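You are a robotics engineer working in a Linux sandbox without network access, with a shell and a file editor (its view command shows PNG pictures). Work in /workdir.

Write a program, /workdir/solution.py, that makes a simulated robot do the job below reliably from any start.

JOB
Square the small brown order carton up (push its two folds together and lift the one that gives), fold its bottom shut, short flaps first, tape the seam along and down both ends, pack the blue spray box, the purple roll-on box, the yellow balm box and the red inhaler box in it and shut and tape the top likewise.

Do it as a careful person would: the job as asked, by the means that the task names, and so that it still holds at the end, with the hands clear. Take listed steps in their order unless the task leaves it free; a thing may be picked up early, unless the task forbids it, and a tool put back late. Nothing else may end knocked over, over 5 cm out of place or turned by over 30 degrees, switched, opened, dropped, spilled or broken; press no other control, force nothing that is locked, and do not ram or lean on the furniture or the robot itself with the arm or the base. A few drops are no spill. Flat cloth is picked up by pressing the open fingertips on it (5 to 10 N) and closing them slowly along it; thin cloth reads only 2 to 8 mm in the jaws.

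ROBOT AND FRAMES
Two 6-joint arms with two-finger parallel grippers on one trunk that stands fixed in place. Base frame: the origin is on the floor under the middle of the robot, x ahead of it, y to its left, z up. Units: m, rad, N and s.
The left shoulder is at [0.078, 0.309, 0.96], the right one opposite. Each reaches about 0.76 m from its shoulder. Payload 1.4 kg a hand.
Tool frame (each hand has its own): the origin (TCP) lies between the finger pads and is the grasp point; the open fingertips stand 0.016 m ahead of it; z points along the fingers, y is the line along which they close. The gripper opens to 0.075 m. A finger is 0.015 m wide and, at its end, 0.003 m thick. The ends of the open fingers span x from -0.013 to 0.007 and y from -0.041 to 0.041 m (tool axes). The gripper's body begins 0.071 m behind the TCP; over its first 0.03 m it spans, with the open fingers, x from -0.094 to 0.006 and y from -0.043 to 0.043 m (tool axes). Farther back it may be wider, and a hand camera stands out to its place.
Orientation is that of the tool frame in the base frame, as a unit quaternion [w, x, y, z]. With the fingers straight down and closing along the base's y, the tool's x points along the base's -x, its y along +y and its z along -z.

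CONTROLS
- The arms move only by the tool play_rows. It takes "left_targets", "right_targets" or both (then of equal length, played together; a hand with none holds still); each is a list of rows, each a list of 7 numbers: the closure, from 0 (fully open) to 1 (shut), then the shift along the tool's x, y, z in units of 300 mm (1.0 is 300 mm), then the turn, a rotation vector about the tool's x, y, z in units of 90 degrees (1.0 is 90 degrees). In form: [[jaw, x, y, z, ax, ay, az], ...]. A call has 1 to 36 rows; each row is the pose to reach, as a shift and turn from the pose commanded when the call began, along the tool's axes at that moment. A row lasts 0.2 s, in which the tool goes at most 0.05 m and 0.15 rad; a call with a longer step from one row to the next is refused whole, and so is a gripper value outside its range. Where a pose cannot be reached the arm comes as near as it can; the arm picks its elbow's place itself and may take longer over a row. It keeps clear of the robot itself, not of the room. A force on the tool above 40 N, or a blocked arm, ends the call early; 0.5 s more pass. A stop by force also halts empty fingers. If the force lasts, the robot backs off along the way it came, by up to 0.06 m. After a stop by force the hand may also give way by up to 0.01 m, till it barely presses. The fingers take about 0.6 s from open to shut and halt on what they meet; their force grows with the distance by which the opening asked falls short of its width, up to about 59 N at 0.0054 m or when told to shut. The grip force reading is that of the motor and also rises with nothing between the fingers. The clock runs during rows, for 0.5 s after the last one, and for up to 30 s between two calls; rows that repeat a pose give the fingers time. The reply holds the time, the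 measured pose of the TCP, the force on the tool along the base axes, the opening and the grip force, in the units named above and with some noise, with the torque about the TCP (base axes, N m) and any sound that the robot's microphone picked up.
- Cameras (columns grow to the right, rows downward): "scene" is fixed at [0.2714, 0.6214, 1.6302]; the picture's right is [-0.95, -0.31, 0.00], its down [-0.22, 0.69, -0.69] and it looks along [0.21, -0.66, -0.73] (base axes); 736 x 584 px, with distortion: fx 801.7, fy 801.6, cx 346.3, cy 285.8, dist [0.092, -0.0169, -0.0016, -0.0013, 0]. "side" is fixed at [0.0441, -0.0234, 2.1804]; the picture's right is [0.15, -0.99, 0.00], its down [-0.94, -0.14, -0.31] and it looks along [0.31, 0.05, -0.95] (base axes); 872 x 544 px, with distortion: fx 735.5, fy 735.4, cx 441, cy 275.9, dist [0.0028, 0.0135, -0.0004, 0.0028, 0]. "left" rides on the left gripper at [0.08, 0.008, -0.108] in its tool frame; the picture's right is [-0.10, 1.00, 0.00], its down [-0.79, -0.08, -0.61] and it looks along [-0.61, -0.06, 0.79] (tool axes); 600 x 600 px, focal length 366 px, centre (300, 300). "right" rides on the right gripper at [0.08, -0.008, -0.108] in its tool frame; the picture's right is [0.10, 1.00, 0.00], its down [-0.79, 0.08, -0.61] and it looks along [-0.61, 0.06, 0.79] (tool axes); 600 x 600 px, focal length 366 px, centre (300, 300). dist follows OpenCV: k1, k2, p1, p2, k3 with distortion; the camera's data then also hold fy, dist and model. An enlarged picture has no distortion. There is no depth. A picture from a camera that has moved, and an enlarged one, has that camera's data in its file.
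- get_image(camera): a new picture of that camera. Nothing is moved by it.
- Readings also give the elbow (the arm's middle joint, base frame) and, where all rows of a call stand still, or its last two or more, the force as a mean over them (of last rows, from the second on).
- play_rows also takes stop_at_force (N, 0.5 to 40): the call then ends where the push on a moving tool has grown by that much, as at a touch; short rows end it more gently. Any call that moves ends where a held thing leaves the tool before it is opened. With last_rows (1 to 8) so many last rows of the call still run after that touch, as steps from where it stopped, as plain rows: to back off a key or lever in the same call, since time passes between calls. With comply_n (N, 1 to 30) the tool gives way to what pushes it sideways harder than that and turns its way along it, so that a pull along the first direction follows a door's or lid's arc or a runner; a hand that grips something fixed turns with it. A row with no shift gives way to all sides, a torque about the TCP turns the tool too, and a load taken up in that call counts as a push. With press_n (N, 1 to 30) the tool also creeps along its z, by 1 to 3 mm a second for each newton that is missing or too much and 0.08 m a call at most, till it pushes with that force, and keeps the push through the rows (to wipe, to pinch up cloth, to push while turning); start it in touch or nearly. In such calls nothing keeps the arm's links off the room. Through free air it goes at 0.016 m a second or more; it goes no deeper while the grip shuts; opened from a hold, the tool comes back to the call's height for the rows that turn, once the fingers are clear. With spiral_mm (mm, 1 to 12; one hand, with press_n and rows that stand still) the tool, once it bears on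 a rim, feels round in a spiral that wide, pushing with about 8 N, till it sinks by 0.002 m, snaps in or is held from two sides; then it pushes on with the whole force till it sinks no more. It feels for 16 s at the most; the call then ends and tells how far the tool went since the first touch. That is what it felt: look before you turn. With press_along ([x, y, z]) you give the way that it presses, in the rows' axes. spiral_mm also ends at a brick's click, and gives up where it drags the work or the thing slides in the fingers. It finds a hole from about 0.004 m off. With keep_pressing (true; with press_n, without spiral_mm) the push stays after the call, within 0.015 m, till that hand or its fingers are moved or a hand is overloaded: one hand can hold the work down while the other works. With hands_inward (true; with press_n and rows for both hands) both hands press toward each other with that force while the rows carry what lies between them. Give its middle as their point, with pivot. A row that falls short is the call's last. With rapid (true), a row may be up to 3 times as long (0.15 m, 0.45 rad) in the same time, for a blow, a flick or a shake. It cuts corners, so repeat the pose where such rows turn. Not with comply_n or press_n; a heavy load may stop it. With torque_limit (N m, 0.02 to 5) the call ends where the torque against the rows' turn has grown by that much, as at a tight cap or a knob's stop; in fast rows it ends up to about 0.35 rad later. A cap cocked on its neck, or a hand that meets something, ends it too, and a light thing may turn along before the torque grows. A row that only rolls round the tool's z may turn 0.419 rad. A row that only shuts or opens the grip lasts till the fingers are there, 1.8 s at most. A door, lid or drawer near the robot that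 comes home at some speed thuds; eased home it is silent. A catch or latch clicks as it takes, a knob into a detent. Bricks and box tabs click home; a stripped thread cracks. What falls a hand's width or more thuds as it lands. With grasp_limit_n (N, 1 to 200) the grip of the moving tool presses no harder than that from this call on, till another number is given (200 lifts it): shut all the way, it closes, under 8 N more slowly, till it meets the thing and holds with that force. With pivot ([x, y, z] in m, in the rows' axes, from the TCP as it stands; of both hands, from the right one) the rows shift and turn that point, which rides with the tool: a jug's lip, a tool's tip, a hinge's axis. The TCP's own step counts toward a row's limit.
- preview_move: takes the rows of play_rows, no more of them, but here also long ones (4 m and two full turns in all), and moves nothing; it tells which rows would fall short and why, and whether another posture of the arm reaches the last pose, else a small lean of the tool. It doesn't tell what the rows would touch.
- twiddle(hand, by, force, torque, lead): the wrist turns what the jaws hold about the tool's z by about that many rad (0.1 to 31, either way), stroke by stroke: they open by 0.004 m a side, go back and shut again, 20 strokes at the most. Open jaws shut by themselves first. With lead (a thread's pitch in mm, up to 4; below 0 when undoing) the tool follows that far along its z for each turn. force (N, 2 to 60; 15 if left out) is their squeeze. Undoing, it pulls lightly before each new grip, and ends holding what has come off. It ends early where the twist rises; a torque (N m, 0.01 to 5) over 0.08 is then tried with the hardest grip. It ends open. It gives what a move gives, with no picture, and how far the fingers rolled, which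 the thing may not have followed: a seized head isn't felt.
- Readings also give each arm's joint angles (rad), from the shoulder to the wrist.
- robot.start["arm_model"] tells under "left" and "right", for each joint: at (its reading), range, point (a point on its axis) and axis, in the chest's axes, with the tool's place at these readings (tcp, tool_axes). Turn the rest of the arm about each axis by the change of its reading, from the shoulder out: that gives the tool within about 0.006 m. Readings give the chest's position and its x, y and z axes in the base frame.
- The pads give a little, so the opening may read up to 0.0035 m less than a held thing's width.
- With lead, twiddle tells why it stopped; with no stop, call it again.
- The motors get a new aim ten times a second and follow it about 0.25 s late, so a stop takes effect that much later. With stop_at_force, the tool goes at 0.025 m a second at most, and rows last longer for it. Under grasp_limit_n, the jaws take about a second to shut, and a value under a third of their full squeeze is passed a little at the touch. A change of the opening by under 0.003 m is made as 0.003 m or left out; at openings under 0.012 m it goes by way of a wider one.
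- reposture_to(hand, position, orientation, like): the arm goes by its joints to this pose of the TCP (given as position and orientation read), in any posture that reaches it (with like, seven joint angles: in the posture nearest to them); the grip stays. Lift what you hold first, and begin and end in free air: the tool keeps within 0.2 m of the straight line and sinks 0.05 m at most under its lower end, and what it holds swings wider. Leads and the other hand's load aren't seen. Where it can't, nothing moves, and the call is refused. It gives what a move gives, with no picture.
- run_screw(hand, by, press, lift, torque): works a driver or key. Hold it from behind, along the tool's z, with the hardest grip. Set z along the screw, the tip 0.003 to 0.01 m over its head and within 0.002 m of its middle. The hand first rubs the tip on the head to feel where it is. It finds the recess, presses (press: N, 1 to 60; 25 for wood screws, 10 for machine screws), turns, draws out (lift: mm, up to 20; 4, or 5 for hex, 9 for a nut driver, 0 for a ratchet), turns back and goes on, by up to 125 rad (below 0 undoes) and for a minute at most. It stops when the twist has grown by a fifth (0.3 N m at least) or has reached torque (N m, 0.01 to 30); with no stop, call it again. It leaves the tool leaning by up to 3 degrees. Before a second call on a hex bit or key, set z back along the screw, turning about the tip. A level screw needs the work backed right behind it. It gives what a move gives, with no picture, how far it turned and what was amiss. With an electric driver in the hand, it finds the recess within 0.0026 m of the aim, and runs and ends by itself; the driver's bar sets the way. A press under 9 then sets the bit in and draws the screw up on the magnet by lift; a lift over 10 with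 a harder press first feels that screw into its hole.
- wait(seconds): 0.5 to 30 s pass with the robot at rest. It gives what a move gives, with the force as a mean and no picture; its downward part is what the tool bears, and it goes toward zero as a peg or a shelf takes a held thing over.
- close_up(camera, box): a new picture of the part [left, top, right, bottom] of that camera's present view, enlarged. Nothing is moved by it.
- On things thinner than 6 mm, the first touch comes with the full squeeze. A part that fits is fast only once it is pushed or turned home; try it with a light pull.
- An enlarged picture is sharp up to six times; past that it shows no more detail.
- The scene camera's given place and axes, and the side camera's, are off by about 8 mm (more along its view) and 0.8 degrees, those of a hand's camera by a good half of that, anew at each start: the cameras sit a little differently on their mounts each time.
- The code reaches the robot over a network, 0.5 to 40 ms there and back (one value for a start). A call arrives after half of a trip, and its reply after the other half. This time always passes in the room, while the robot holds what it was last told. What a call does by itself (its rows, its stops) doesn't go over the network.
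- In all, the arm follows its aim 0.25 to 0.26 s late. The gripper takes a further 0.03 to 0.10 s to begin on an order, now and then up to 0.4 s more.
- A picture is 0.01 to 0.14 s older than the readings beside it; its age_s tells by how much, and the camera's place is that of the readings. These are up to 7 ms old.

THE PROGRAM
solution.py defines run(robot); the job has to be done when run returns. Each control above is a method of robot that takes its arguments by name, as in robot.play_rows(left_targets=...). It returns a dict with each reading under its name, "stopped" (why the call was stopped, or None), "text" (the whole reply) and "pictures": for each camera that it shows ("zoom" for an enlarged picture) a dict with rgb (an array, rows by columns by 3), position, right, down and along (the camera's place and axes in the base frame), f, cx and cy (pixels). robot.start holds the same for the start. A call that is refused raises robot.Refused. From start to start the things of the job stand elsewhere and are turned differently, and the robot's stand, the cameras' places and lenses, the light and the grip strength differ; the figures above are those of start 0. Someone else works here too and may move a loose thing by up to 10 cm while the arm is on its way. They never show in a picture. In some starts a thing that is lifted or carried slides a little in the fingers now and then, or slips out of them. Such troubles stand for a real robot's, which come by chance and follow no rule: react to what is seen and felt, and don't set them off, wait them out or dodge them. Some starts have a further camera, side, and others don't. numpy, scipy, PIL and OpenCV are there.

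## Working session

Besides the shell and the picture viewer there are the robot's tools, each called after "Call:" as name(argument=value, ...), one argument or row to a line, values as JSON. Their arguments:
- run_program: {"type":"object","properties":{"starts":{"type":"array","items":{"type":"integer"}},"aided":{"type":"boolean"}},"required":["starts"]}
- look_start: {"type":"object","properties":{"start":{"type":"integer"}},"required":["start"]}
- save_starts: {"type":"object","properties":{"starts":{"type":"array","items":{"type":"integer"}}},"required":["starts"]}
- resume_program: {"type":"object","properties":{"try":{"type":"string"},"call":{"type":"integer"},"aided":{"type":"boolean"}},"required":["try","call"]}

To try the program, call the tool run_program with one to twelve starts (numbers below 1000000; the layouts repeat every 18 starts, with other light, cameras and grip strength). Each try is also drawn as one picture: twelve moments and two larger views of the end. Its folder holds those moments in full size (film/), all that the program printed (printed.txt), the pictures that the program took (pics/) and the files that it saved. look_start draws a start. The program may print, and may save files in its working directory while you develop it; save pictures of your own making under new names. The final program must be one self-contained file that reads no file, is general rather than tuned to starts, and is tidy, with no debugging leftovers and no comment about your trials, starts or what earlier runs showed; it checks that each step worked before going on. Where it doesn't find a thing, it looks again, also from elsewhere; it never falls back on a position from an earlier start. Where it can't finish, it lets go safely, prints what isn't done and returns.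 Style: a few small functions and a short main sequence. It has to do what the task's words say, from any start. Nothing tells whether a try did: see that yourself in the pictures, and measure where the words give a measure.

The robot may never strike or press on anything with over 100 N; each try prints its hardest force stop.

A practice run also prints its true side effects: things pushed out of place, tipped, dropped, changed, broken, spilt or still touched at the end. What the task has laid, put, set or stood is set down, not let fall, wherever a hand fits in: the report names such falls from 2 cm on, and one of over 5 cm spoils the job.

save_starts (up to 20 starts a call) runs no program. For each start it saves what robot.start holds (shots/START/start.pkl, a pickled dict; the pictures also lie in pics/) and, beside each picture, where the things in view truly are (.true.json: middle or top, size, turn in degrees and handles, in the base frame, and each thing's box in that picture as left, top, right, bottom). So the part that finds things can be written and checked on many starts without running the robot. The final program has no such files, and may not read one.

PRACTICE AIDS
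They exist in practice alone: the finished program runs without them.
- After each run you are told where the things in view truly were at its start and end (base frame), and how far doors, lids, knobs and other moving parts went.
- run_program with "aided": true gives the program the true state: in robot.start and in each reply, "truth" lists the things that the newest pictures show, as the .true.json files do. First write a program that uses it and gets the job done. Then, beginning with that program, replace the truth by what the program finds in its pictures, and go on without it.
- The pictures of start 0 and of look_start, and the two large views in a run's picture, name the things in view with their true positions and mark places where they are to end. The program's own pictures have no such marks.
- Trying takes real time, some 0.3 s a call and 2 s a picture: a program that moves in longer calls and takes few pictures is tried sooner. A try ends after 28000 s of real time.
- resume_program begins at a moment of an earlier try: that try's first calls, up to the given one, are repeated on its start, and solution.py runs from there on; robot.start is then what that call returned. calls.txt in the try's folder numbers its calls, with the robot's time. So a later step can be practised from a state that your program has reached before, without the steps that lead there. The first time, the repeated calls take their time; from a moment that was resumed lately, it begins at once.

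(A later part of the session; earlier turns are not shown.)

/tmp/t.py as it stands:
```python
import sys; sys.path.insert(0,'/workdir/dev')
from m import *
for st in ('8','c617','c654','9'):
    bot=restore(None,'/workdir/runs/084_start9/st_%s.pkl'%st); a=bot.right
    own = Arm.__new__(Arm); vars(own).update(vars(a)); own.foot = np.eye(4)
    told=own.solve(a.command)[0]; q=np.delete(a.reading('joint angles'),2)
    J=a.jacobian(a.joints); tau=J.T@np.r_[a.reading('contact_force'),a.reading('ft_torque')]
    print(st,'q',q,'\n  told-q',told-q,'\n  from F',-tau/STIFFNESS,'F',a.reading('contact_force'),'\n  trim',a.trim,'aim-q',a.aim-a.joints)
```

Call:
resume_program(
  try="097_start8",
  call=108,
  aided=true,
)

```text
start 8: the program ran to its end; ended at 221 s after 8 calls; force stops 0; side effects: none; picture: runs/099_start8/film.png
truly, at the start (base frame, m): small brown order carton middle [0.291, -0.22, 0.742], turned -118.0 degrees; blue spray box middle [0.626, 0.125, 0.757], turned -161.0 degrees; small brown order carton inside top [0.249, -0.198, 0.818], turned -118.0 degrees; purple roll-on box middle [0.493, 0.074, 0.757], turned 119.0 degrees; yellow balm box middle [0.438, -0.086, 0.757], turned 140.0 degrees; red inhaler box middle [0.578, -0.117, 0.757], turned 53.0 degrees; small brown order carton left wall middle [0.303, -0.198, 0.748], turned to 2.0 degrees (shut 90.0, open 0.0); small brown order carton left top flap middle [0.38, -0.239, 0.748], turned to 0.0 degrees (shut 90.0, open 0.0); small brown order carton front top flap middle [0.371, -0.263, 0.742], turned to 0.0 degrees (shut 90.0, open 0.0); small brown order carton left bottom flap middle [0.225, -0.157, 0.748], turned to 0.0 degrees (shut 90.0, open 0.0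); small brown order carton front bottom flap middle [0.21, -0.177, 0.742], turned to 0.0 degrees (shut 90.0, open 0.0); small brown order carton back wall middle [0.22, -0.352, 0.751], turned to 178.0 degrees (shut 90.0, open 0.0); small brown order carton back top flap middle [0.301, -0.395, 0.751], turned to 0.0 degrees (shut 90.0, open 0.0); small brown order carton back bottom flap middle [0.14, -0.309, 0.751], turned to 0.0 degrees (shut 90.0, open 0.0); carton leaflet middle [0.678, -0.233, 0.873], turned -135.0 degrees; red tape gun middle [0.09, -0.545, 0.769], turned -35.0 degrees
truly, at the end (base frame, m): small brown order carton middle [0.288, -0.255, 0.742], turned -115.0 degrees; blue spray box middle [0.626, 0.125, 0.757], turned -161.0 degrees; small brown order carton inside top [0.245, -0.235, 0.818], turned -115.0 degrees; purple roll-on box middle [0.493, 0.074, 0.757], turned 119.0 degrees; yellow balm box middle [0.385, -0.036, 0.757], turned 94.0 degrees; red inhaler box middle [0.578, -0.117, 0.757], turned 53.0 degrees; small brown order carton left wall middle [0.299, -0.232, 0.748], turned to 2.0 degrees (shut 90.0, open 0.0); small brown order carton left top flap middle [0.378, -0.269, 0.748], turned to 0.0 degrees (shut 90.0, open 0.0); small brown order carton left bottom flap middle [0.219, -0.195, 0.748], turned to 0.0 degrees (shut 90.0, open 0.0); small brown order carton front top flap middle [0.371, -0.293, 0.742], turned to 0.1 degrees (shut 90.0, open 0.0); small brown order carton front bottom flap middle [0.205, -0.216, 0.742], turned to 0.1 degrees (shut 90.0, open 0.0); small brown order carton back wall middle [0.225, -0.39, 0.751], turned to 178.0 degrees (shut 90.0, open 0.0); small brown order carton back top flap middle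 [0.307, -0.429, 0.751], turned to 0.0 degrees (shut 90.0, open 0.0); small brown order carton back bottom flap middle [0.142, -0.352, 0.751], turned to 0.0 degrees (shut 90.0, open 0.0); carton leaflet middle [0.678, -0.233, 0.873], turned -135.0 degrees
truly, parts that move: small brown order carton left wall turns from 90 (shut) to 0 (open) degrees: 2 at the start, 2 to 2 on the way, 2 at the end; small brown order carton left top flap turns from 90 (shut) to 0 (open) degrees: 0 at the start, 0 to 0 on the way, 0 at the end; small brown order carton front top flap turns from 90 (shut) to 0 (open) degrees: 0 at the start, 0 to 0.1 on the way, 0.1 at the end; small brown order carton left bottom flap turns from 90 (shut) to 0 (open) degrees: 0 at the start, 0 to 0 on the way, 0 at the end; small brown order carton front bottom flap turns from 90 (shut) to 0 (open) degrees: 0 at the start, 0 to 0.1 on the way, 0.1 at the end; small brown order carton back wall turns from 90 (shut) to 0 (open) degrees: 178 at the start, 178 to 178 on the way, 178 at the end; small brown order carton back top flap turns from 90 (shut) to 0 (open) degrees: 0 at the start, 0 to 0 on the way, 0 at the end; small brown order carton back bottom flap turns from 90 (shut) to 0 (open) degrees: 0 at the start, 0 to 0 on the way, 0 at the end
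FAILED at call 116 run:2602 extra:2745 tumble:1417 play:2732 inverse:66 pose:61 ValueError('could not broadcast input array from shape (4,3,3) into shape (3,3)')
== state fail call 116 t=221
```

```bash
cd /workdir && ls && cat x/t.py && wc -l src/*.py && cat src/p5*.py
```

```text
dev
pics
runs
shots
solution.py
src
start0
tools
v
x
_mv=Bot.move; CL=[None]
_play=Clamp.play
def play(self,force,weight):
    CL[0]=self
    for a,p in self.paths.items():
        L=inverse(self.frames)@p; print(short('  %s z%s x%s -> z%s F%s score %.1f'%(a.name[0],L[1,:3,2].round(2),L[1,:3,0].round(2),L[-2,:3,2].round(2),force,self.score*1000)))
    _play(self,force,weight); CL[0]=None
Clamp.play=play
def mv(bot,*a,**k):
    _mv(bot,*a,**k); c=CL[0]
    if c:
        F=c.frames[0]; whole=bot.fixed['scene']; u=whole.project(F[:3,3]); h=np.array([70,55])
        p=bot.robot.close_up(camera='scene',box=np.r_[u-h,u+h].astype(int).tolist())['pictures']['zoom']; cv2.imwrite(f'my_{bot.robot.n:04d}.jpg',p['rgb'][...,::-1])
        t=next((v for k,v in NOW.items() if k.startswith(COL) and k.endswith('box')),None)
        print(short('%d '%bot.robot.n+' '.join('%s%s e%s'%(x.name[0],(at(inverse(F)@x.place,TIP)*1000).round(0),((at(x.place,TIP)-at(x.goal,TIP))@F[:3,:3]*1000).round(0)) for x in bot.arms)+(' box%s y%.0f t%s'%((at(inverse(F),t['centre'])*1000).round(0),wrap(t['yaw']-heading_of(F[:3,0]),180),t.get('tilt')) if t else '')))
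Bot.move=mv
COL='yellow'
def extra(bot):
    bot.errors=bot.errors; tumble(bot,COL)
   197 src/harness.py
   149 src/p1_geometry.py
   423 src/p2_arm.py
   247 src/p3_vision.py
   377 src/p4_things.py
   412 src/p5_boxes.py
   171 src/p6_square.py
   328 src/p7_close.py
   222 src/p8_tape.py
   128 src/p8b_pack.py
    70 src/p9_main.py
  2724 total
# ---------------------------------------------------------------------------- sliding, clamping, carrying

TABLE_FRICTION = 0.27
TURN_RATE = {'carton': 200, 'box': 330}    # degrees that a flat thing follows for each metre that it slides


def table_spot(bot, x, y, heading):
    return spot_of(bot.table @ pose([x, y, 0], turn(Z, heading)))


def in_table(bot, spot):
    return spot_of(inverse(bot.table) @ on_table(spot))


def near_spot(a, b, distance, angle):
    return np.linalg.norm(a[:2] - b[:2]) < distance and abs(wrap(a[2] - b[2], 180)) < angle


def footing(bot, spots, size, ignore):
    """For a rectangle at each spot, the gap to other things and how far its middle is on the table."""
    spots = np.asarray(spots)
    u, v = (np.linspace(-side / 2, side / 2, int(side / 0.02) + 2) for side in size[:2])
    rim = np.array([(a, b, 0.005, 1) for a in u for b in v if a in u[[0, -1]] or b in v[[0, len(v) // 2, -1]]])
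    frames = hinge(2, np.radians(spots[..., 2]), spots * [1, 1, 0] + TABLE * Z)
    gap = gap_to_shape(rim @ frames.swapaxes(-1, -2) * [1, 1, 1, 0], others_than(bot, *ignore))
    middle = at(inverse(bot.table), frames[..., :3, 3])[..., :2] - [bot.table_size[0] / 2, 0]
    return gap, (bot.table_size / 2 - np.abs(middle)).min(-1)


def stroke(start, goal, via=None):
    """Spots along a way on the table, turning evenly with the distance."""
    corners = np.array([start[:2]] + ([] if via is None else [via]) + [goal[:2]])
    along = np.r_[0, np.cumsum(np.linalg.norm(np.diff(corners, axis=0), axis=1) + 1e-6)]
    return np.c_[corners, start[2] + wrap(goal[2] - start[2], 180) * along / along[-1]], along[-1]


def can_slide(bot, name, size, spots):
    """Whether the way keeps off other things and on the table, or gets no worse than it begins."""
    fine = np.concatenate([np.linspace(a, b, 7) for a, b in zip(spots, spots[1:])])
    gap, inside = footing(bot, fine, size, (name,))
    return gap.min() > min(gap[0] - 0.002, 0.006) and inside.min() > min(inside[0] - 0.002, 0.045)


def free_ways(bot, name, size, goal):
    """Ways to slide a thing to goal, with a detour where it has to turn much; the best come first."""
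    start = bot.places[name]
    needed = abs(wrap(goal[2] - start[2], 180)) / TURN_RATE['carton' if name == 'carton' else 'box']
    vias = [(start + goal)[:2] / 2 + r * way(a)[:2] for r in (0.03, 0.05, 0.07, 0.1) for a in range(0, 360, 30)]
    ways = sorted((stroke(start, goal, via) for via in [None] + vias), key=lambda w: max(w[1], 3 * needed - 2 * w[1]))
    return (spots for spots, _ in ways[:40 if name == 'carton' else 12] if can_slide(bot, name, size, spots))


def slide_grip(arm, name, size, spots):
    """The best way to press open fingertips on a flat thing all along spots, in its top's frame."""
    if name == 'carton':
        points, swings = [np.array([x, y, 0]) for x in (0, -0.07, 0.07) for y in (0, -0.04)], range(0, 360, 30)
    else:
        points, swings = [0 * X, 0.02 * X, -0.02 * X], [a + b for a in (0, 180) for b in (0, 20, -20, 40, -40, 55, -55)]
    choices = list(itertools.product(points, swings, (0, 12, -12, 24, -24, 36, -36, -48)))
    grips = np.array([tip_at(point, facing(swing, 90 - lean)) for point, swing, lean in choices])
    tops = np.array([on_table(spot, size[2]) for spot in spots])
    scores = arm.rate(tops @ grips[:, None], ignore=(name, 'table'), opening=0.07,
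                      touch=joined([bot_table(arm), block_on_table(spots[0], size)]))
    best = (scores - [0.02 * np.linalg.norm(point) + 5e-5 * abs(lean) for point, _, lean in choices]).argmax()
    return grips[best] if scores[best] > 0.006 else None


def bot_table(arm):
    return arm.bot.obstacles['table']


def slide(arm, name, size, spots, grip, force=11):
    """Drags a flat thing through spots with the fingertips, which are above the first."""
    poses = [on_table(spot, size[2]) @ grip for spot in spots]
    arm.move(shifted(poses[0], 0.008 * Z))
    arm.settle()
    arm.press(-force * Z, poses[0], step=0.004)
    for a, b, T in zip(spots, spots[1:], poses[1:]):
        arm.press(-force * Z + TABLE_FRICTION * force * unit(np.r_[(b - a)[:2], 1e-9]))
        arm.move(T, step=0.012, angle=4)
    arm.press(0 * Z)
    arm.move(arm.raised(poses[-1], 0.03), arm.raised(poses[-1], 0.09))
    del arm.bot.obstacles[name]


def hover(arm, T, opening, height=0.09):
    """Brings a hand above T, and the other one out of its way."""
    rest(*[other for other in arm.bot.arms if other is not arm and not other.busy])
    arm.travel(arm.raised(T, height), opening)


def track_flat_carton(bot, *arms):
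    spot = bot.places['carton']
    middle = np.r_[spot[:2], TABLE]
    views = [bot.look(arm) for arm in arms] + bot.look_fixed(middle, 0.3)
    fit = Fit(bot, lying_carton, spot, [0.02, 0.02, 8], views, ('brown',), 0.03, others_than(bot, 'carton'))
    if fit.quality < 0.55 or fit.support < 80 or (fit.doubt > [0.002, 0.002, 1]).any():
        views.append(look_at(bot.right, middle, distances=(0.3, 0.45), slopes=(50, 85)))
        fit.x = find_flat_carton(bot, views)
    put_flat_carton(bot, fit.x)


def slide_carton(bot, goal, distance, angle):
    """Brings the flat carton near a spot, stroke by stroke."""
    arm = bot.right
    for _ in range(8):
        start = bot.places['carton']
        if near_spot(start, goal, distance, angle):
            return
        grips = ((spots, slide_grip(arm, 'carton', FLAT_CARTON, spots))
                 for spots in free_ways(bot, 'carton', FLAT_CARTON, goal))
        spots, grip = next((found for found in grips if found[1] is not None), (None, None))
        check(grip is not None, 'there is no way to slide the carton')
        hover(arm, on_table(start, FLAT_CARTON[2]) @ grip, 0.07, 0.15)
        track_flat_carton(bot, arm)
        if near_spot(bot.places['carton'], start, 0.01, 3):
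            hover(arm, on_table(start, FLAT_CARTON[2]) @ grip, 0.07, 0.06)
            slide(arm, 'carton', FLAT_CARTON, spots, grip)
            put_flat_carton(bot, spots[-1])
            arm.move(arm.raised(arm.goal, 0.08))
            track_flat_carton(bot, arm)
    check(near_spot(bot.places['carton'], goal, 2 * distance, 2 * angle), 'the carton does not follow the hand')


def shift_carton_aside(bot):
    """Makes room in the middle of the table by sliding the carton toward the tape gun."""
    spots = np.array([table_spot(bot, 0.105, y, -90) for y in np.arange(-0.25, 0.1, 0.005)])
    gap, _ = footing(bot, spots, FLAT_CARTON, ('carton',) + BOXES)
    slide_carton(bot, spots[(gap > 0.02).argmax()], 0.015, 5)


class Clamp:
    """Both hands' shut fingertips on the two ends of a thing's x axis, which rolls between them.

    frames are the thing's poses along the way and rolls how far it has rolled at each. The
    hands' paths have one more pose at either end, gap outside the thing.
    """

    def __init__(self, bot, name, shape, contact, frames, rolls, gap):
        self.bot, self.frames, self.paths, self.score = bot, np.array([frames[0], *frames, frames[-1]]), {}, 1
        toward_left = 1 if frames[0][1, 0] > 0 else -1
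        for arm in bot.arms:
            tools, costs = clamp_tools(-arm.side * toward_left, tuple(contact), tuple(rolls), gap)
            options = self.frames @ tools
            scores = arm.rate(options, ignore=(name,), opening=0, touch=moved(shape, self.frames[:, None, None]))
            best = (np.minimum(scores, 0.012) - costs - (scores < 0.004)).argmax()
            self.paths[arm], self.score = options[best], min(self.score, min(scores[best], 0.012) - costs[best] / 2)
            if scores[best] < 0.004:
                self.score = -1
                return

    def hover(self, height):
        for arm, path in self.paths.items():
            arm.travel(arm.raised(path[0], height), 0)

    def squeeze(self, index, force, lift=0, **how):
        """Pushes toward the other hand's tips, since the soft arms would else slip past each other."""
        left, right = self.bot.arms
        axis = self.frames[index][:3, :3] @ self.frames[index - 1][:3, :3].T @ unit(at(right.place, TIP) - at(left.place, TIP))
        self.bot.move({arm: [path[index]] for arm, path in self.paths.items()}, **how,
                      pushes={arm: (lift / 2 * Z - force * arm.side * axis, TIP) for arm in self.paths})

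    def play(self, force, weight):
        last = len(self.frames) - 2
        self.bot.move({arm: path[:1] for arm, path in self.paths.items()}, step=0.015)
        self.bot.settle(*self.paths)
        self.bot.move({arm: line(path[0], path[1], 6)[4:5] for arm, path in self.paths.items()}, step=0.004)
        for index in range(1, last + 1):
            self.squeeze(index, force, weight * (1 < index < last), step=0.008 if index > 1 else 0.003, angle=4)
        self.squeeze(last, 0, step=0.003)
        self.bot.move({arm: [path[-1], arm.raised(path[-1], 0.06)] for arm, path in self.paths.items()}, step=0.015)


@functools.cache
def clamp_tools(sign, contact, rolls, gap):
    """Ways to hold a tool against an end, in the thing's frames, and what speaks against each."""
    tools, costs = [], []
    points = [(contact + outside * X) * [sign, 1, 1] for outside in (gap, *[0] * len(rolls), gap)]
    for lean, spin in itertools.product((35, 45, 57), (-135, -110, -90, -60, -30, 0, 30, 60, 90, 110, 135, 180)):
        R = facing(90 + 90 * sign, 90 - lean, spin)
        if takes_hold(-sign * R[0]):
            tip = meeting_point(-sign * R[0])
            for follow, start in itertools.product((1, 0.7, 0.4), range(-75, 46, 15)):
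                tools.append([tip_at(point, turn(X, start + (follow - 1) * roll) @ R, tip)
                              for point, roll in zip(points, (rolls[0], *rolls, rolls[-1]))])
                costs.append(0.008 * (1 - follow) + 1e-4 * abs(lean - 45))
    return np.array(tools), np.array(costs)


def stood_up(spots):
    """Where flat boxes come to stand when they are rolled to their right."""
    return spots + (BOX[1] + BOX[2]) / 2 * way(spots[..., 2] - 90)


def room_to_stand(bot, colour, spots):
    gap, inside = footing(bot, stood_up(spots), BOX, (colour,))
    return (gap > 0.006) & (inside > 0.04)


def tumbling(bot, colour, spot):
    """The better of the two ways to stand a flat box on a long side: the clamp and where it ends."""
    found, size, rolls = [], box_size(True), (0, 15, 35, 55, 75, 90)
    spots = np.array([spot, spot + [0, 0, 180]])
    for spot in spots[room_to_stand(bot, colour, spots)]:
        start = on_table(spot, size[2] / 2)
        frames = [shifted(turned(start, start[:3, 0], roll, at(start, -size / 2 * [0, 1, 1])), 0.003 * (0 < roll < 90) * Z)
                  for roll in rolls]
        found.append((Clamp(bot, colour, blocks((np.eye(4), size)), (size[0] / 2, 0.022, -0.002), frames, rolls, 0.012), stood_up(spot)))
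    return max(found, key=lambda way_up: way_up[0].score, default=(None, None))


def tumble(bot, colour):
    start = bot.places[colour]
    tumbling(bot, colour, start)[0].hover(0.1)
    track_box(bot, colour, *bot.arms)
    if not (bot.flat[colour] and near_spot(bot.places[colour], start, 0.01, 6)):
        return
    clamp, end = tumbling(bot, colour, bot.places[colour])
    check(clamp and clamp.score > 0, 'the %s box cannot be stood up where it is' % colour)
    clamp.hover(0.06)
    clamp.play(next(bot.squeezes.setdefault(colour, itertools.cycle((6.5, 8, 9.5, 5)))), 1.5)
    put_box(bot, colour, end, False)
    track_box(bot, colour, *bot.arms)


def slide_box(bot, arm, colour, spots, grip):
    size = box_size(True)
    hover(arm, on_table(spots[0], size[2]) @ grip, 0.07)
    track_box(bot, colour, arm)
    if bot.flat[colour] and near_spot(bot.places[colour], spots[0], 0.006, 5):
        hover(arm, on_table(spots[0], size[2]) @ grip, 0.07, 0.06)
        slide(arm, colour, size, spots, grip)
        put_box(bot, colour, spots[-1], True)
        track_box(bot, colour, arm)


def slide_to_tumble(bot, colour, wanted):
    """A short slide to where a flat box can be stood up well, as the details for slide_box."""
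    start, size = bot.places[colour], box_size(True)
    goals = np.array([table_spot(bot, x, y, 0)[:2].tolist() + [heading] for x in np.arange(0.05, 0.3, 0.02)
                      for y in np.arange(-0.1, 0.32, 0.02) for heading in range(30, 151, 15)])
    length = np.maximum(np.linalg.norm((goals - start)[:, :2], axis=1), np.abs(wrap(goals[:, 2] - start[2], 180)) / TURN_RATE['box'])
    goals = goals[np.argsort(0.4 * length + np.linalg.norm(goals[:, :2] - [0.38, -0.02], axis=1) + np.abs(goals[:, 2] - 90) / 500)]
    gap, _ = footing(bot, goals, size + [0.04, 0, 0], (colour,))
    goals = goals[(gap > 0.006) & np.any([room_to_stand(bot, colour, goals + [0, 0, flip]) for flip in (0, 180)], 0)]
    ways = (next(free_ways(bot, colour, size, goal), None) for goal in goals[:150])
    for spots in itertools.islice((spots for spots in ways if spots is not None), 12):
        clamp, _ = tumbling(bot, colour, spots[-1])
        for arm in bot.arms if clamp and clamp.score > wanted else ():
            grip = slide_grip(arm, colour, size, spots)
            if grip is not None:
                return arm, colour, spots, grip


def slide_apart(bot, colour):
    """A slide that takes a flat box farther from its neighbours, as the details for slide_box."""
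    start, size = bot.places[colour], box_size(True)
    goals = np.array([start + length * way(heading) for length in (0.03, 0.06, 0.1) for heading in range(0, 360, 20)])
    gap, _ = footing(bot, np.r_[goals, [start]], size, (colour,))
    for k in np.argsort(-gap):
        spots = stroke(start, goals[k % len(goals)])[0]
        for arm in bot.arms if gap[k] > gap[-1] + 0.012 and can_slide(bot, colour, size, spots) else ():
            grip = slide_grip(arm, colour, size, spots)
            if grip is not None:
                return arm, colour, spots, grip


BOX_LOAD = np.array(list(itertools.product((-0.05, -0.017, 0.017, 0.05), [0], (0.018, 0.041, 0.064), [0.02]))), BOX[2] / 2 * Z, 1.2


def box_grips(choices, depth):
    return np.array([tip_at([offset * np.cos(np.radians(flip)), 0, BOX[2] - depth], facing(flip, 90 - lean))
                     for flip, offset, lean in choices])


def carry_grip(arm, colour, *spots):
    """The best grip on a standing box that serves at all spots: its score, pose and opening."""
    choices = list(itertools.product((0, 180), (0, -0.02, 0.02), (0, 10, -10, 20, 30, 40, 48)))
    grips, found = box_grips(choices, 0.03), []
    options = np.array([on_table(spot, lift) for spot in spots for lift in (0, 0.04)]) @ grips[:, None]
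    costs = np.array([0.05 * abs(offset) + 4e-5 * abs(lean) for _, offset, lean in choices])
    for opening in (0.06, 0.048):
        scores = np.minimum(arm.rate(options, ignore=(colour,), opening=opening), 0.008)
        best = (scores - costs - (scores < 0.001)).argmax()
        found.append((scores[best], grips[best], opening))
    return max(found, key=lambda grip: grip[0] + grip[2] / 4)


def pick_box(bot, arm, colour, grip, opening, lift):
    """Grips and lifts a standing box; false if it is not where it was."""
    start = bot.places[colour]
    hover(arm, on_table(start) @ grip, opening)
    track_box(bot, colour, arm)
    if bot.flat[colour] or not near_spot(bot.places[colour], start, 0.01, 6):
        return False
    bot.places[colour][2] = start[2] + wrap(bot.places[colour][2] - start[2], 180)
    T = on_table(bot.places[colour]) @ grip
    arm.travel(arm.raised(T, 0.045), ignore=(colour,))
    arm.settle()
    arm.move(T, step=0.008)
    arm.settle(rounds=1)
    arm.set_jaws(0, grasp_limit_n=30)
    arm.opening = 0
    check(abs(arm.reading('opening') - 0.034) < 0.005, 'the %s box was not gripped' % colour)
    del bot.obstacles[colour]
    arm.held = colour
    arm.bear(grip, *BOX_LOAD)
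    arm.move(arm.raised(T, 0.03), arm.raised(T, lift), step=0.015)
    return True


def gauge(arm, shape, colours, *arms):
    """Looks how a thing, whose shape is given in its own frame, sits in the fingers; gives the true grip."""
    bot, T = arm.bot, arm.place

    def placed(x):
        return T @ nudged(np.eye(4), x) @ inverse(arm.grip)

    views = [bot.look(other) for other in (arm, *arms)] + bot.look_fixed(at(T, arm.weight[1]), 0.22)
    fit = Fit(bot, lambda x: moved(shape, placed(x)), np.zeros(6), [0.008, 0.002, 0.005, 0.02, 0.1, 0.02], views, colours, 0.015,
              others_than(bot))
    check(fit.support > 40, 'what the %s hand holds is not clearly seen' % arm.name)
    return inverse(placed(fit.x)) @ T


def let_go(arm, opening):
    arm.weight, arm.cargo, arm.held = (0 * Z, TIP), arm.cargo[:0], None
    arm.move()
    arm.set_jaws(opening)


def set_box_down(bot, arm, goal, opening):
    colour, T = arm.held, on_table(goal) @ arm.grip
    arm.travel(arm.raised(T, 0.1))
    arm.move(arm.raised(T, 0.03), shifted(T, 0.01 * Z), step=0.015)
    arm.settle()
    arm.move(shifted(T, -0.002 * Z), step=0.003)
    let_go(arm, opening)
    put_box(bot, colour, goal, False)
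    arm.move(arm.raised(T, 0.04), arm.raised(T, 0.09), step=0.015)
    track_box(bot, colour, arm)


def carry_box(bot, arm, colour, goal, grip, opening):
    if pick_box(bot, arm, colour, grip, opening, 0.1):
        set_box_down(bot, arm, goal, opening)


def carry_to_any(bot, arm, colour, goals, then=None, margin=0.025):
    """The first goal to which the arm can carry a box, and from which then could take it."""
    start = bot.places[colour]
    if carry_grip(arm, colour, start)[0] < 0.001:
        return None
    gap, inside = footing(bot, goals, BOX, (colour,))
    elsewhere = [not near_spot(spot, start, 0.025, 15) for spot in goals]
    for spot in np.array(goals)[(gap > margin) & (inside > 0.05) & elsewhere][:40]:
        if then is None or carry_grip(then, colour, spot)[0] > 0.007:
            for goal in (spot, spot + [0, 0, 180]):
                score, grip, opening = carry_grip(arm, colour, start, goal)
                if score > 0.001:
                    return arm, colour, goal, grip, opening


def store_depth(bot):
    """How far in on the table the boxes wait to be packed."""
    return np.clip(at(inverse(bot.table), bot.right.shoulder)[0] + 0.58, 0.345, 0.415)


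def stored(bot, colour):
    x, y, _ = in_table(bot, bot.places[colour])
    return not bot.flat[colour] and x > store_depth(bot) - 0.03 and y < 0.03


def next_box_move(bot, colours):
    """What to do next to get one of these boxes standing at the back of the table."""
    store = [table_spot(bot, store_depth(bot) + x, y, 0) for x in (0, 0.025) for y in np.arange(-0.24, 0.01, 0.01)]
    middle = [table_spot(bot, x, y, heading) for x in np.arange(0.08, 0.26, 0.03)
              for y in np.arange(-0.1, 0.4, 0.03) for heading in (0, 30, -30)]
    middle.sort(key=lambda spot: np.linalg.norm(spot[:2] - [0.37, -0.02]))
    colours = sorted(colours, key=lambda colour: bot.places[colour][1])
    standing, flat = [c for c in colours if not bot.flat[c]], [c for c in colours if bot.flat[c]]
    for colour in standing:
        yield carry_box, carry_to_any(bot, bot.right, colour, store, margin=0.03)
    for colour in standing:
        if not flat or carry_grip(bot.right, colour, bot.places[colour])[0] < 0.007:
            yield carry_box, carry_to_any(bot, bot.left, colour, middle, bot.right)
    for wanted in (0.007, 0.002):
        for colour in flat:
            clamp, _ = tumbling(bot, colour, bot.places[colour])
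            yield tumble, clamp and clamp.score > wanted - 0.002 and (colour,)
        for colour in flat:
            yield slide_box, slide_to_tumble(bot, colour, wanted)
    for colour in flat[::-1]:
        yield slide_box, slide_apart(bot, colour)


def unpacked(bot):
    return [colour for colour in BOXES if colour not in bot.packed]


def store_boxes(bot):
    """Stands all boxes up at the back of the table, out of the carton's way."""
    for _ in range(30):
        colours = [colour for colour in unpacked(bot) if not stored(bot, colour)]
        if not colours:
            return
        action, details = next((move for move in next_box_move(bot, colours) if move[1]), (None, None))
        check(action, 'there is no way to move the boxes')
        action(bot, *details)
    raise Trouble('the boxes could not be stood aside')
```

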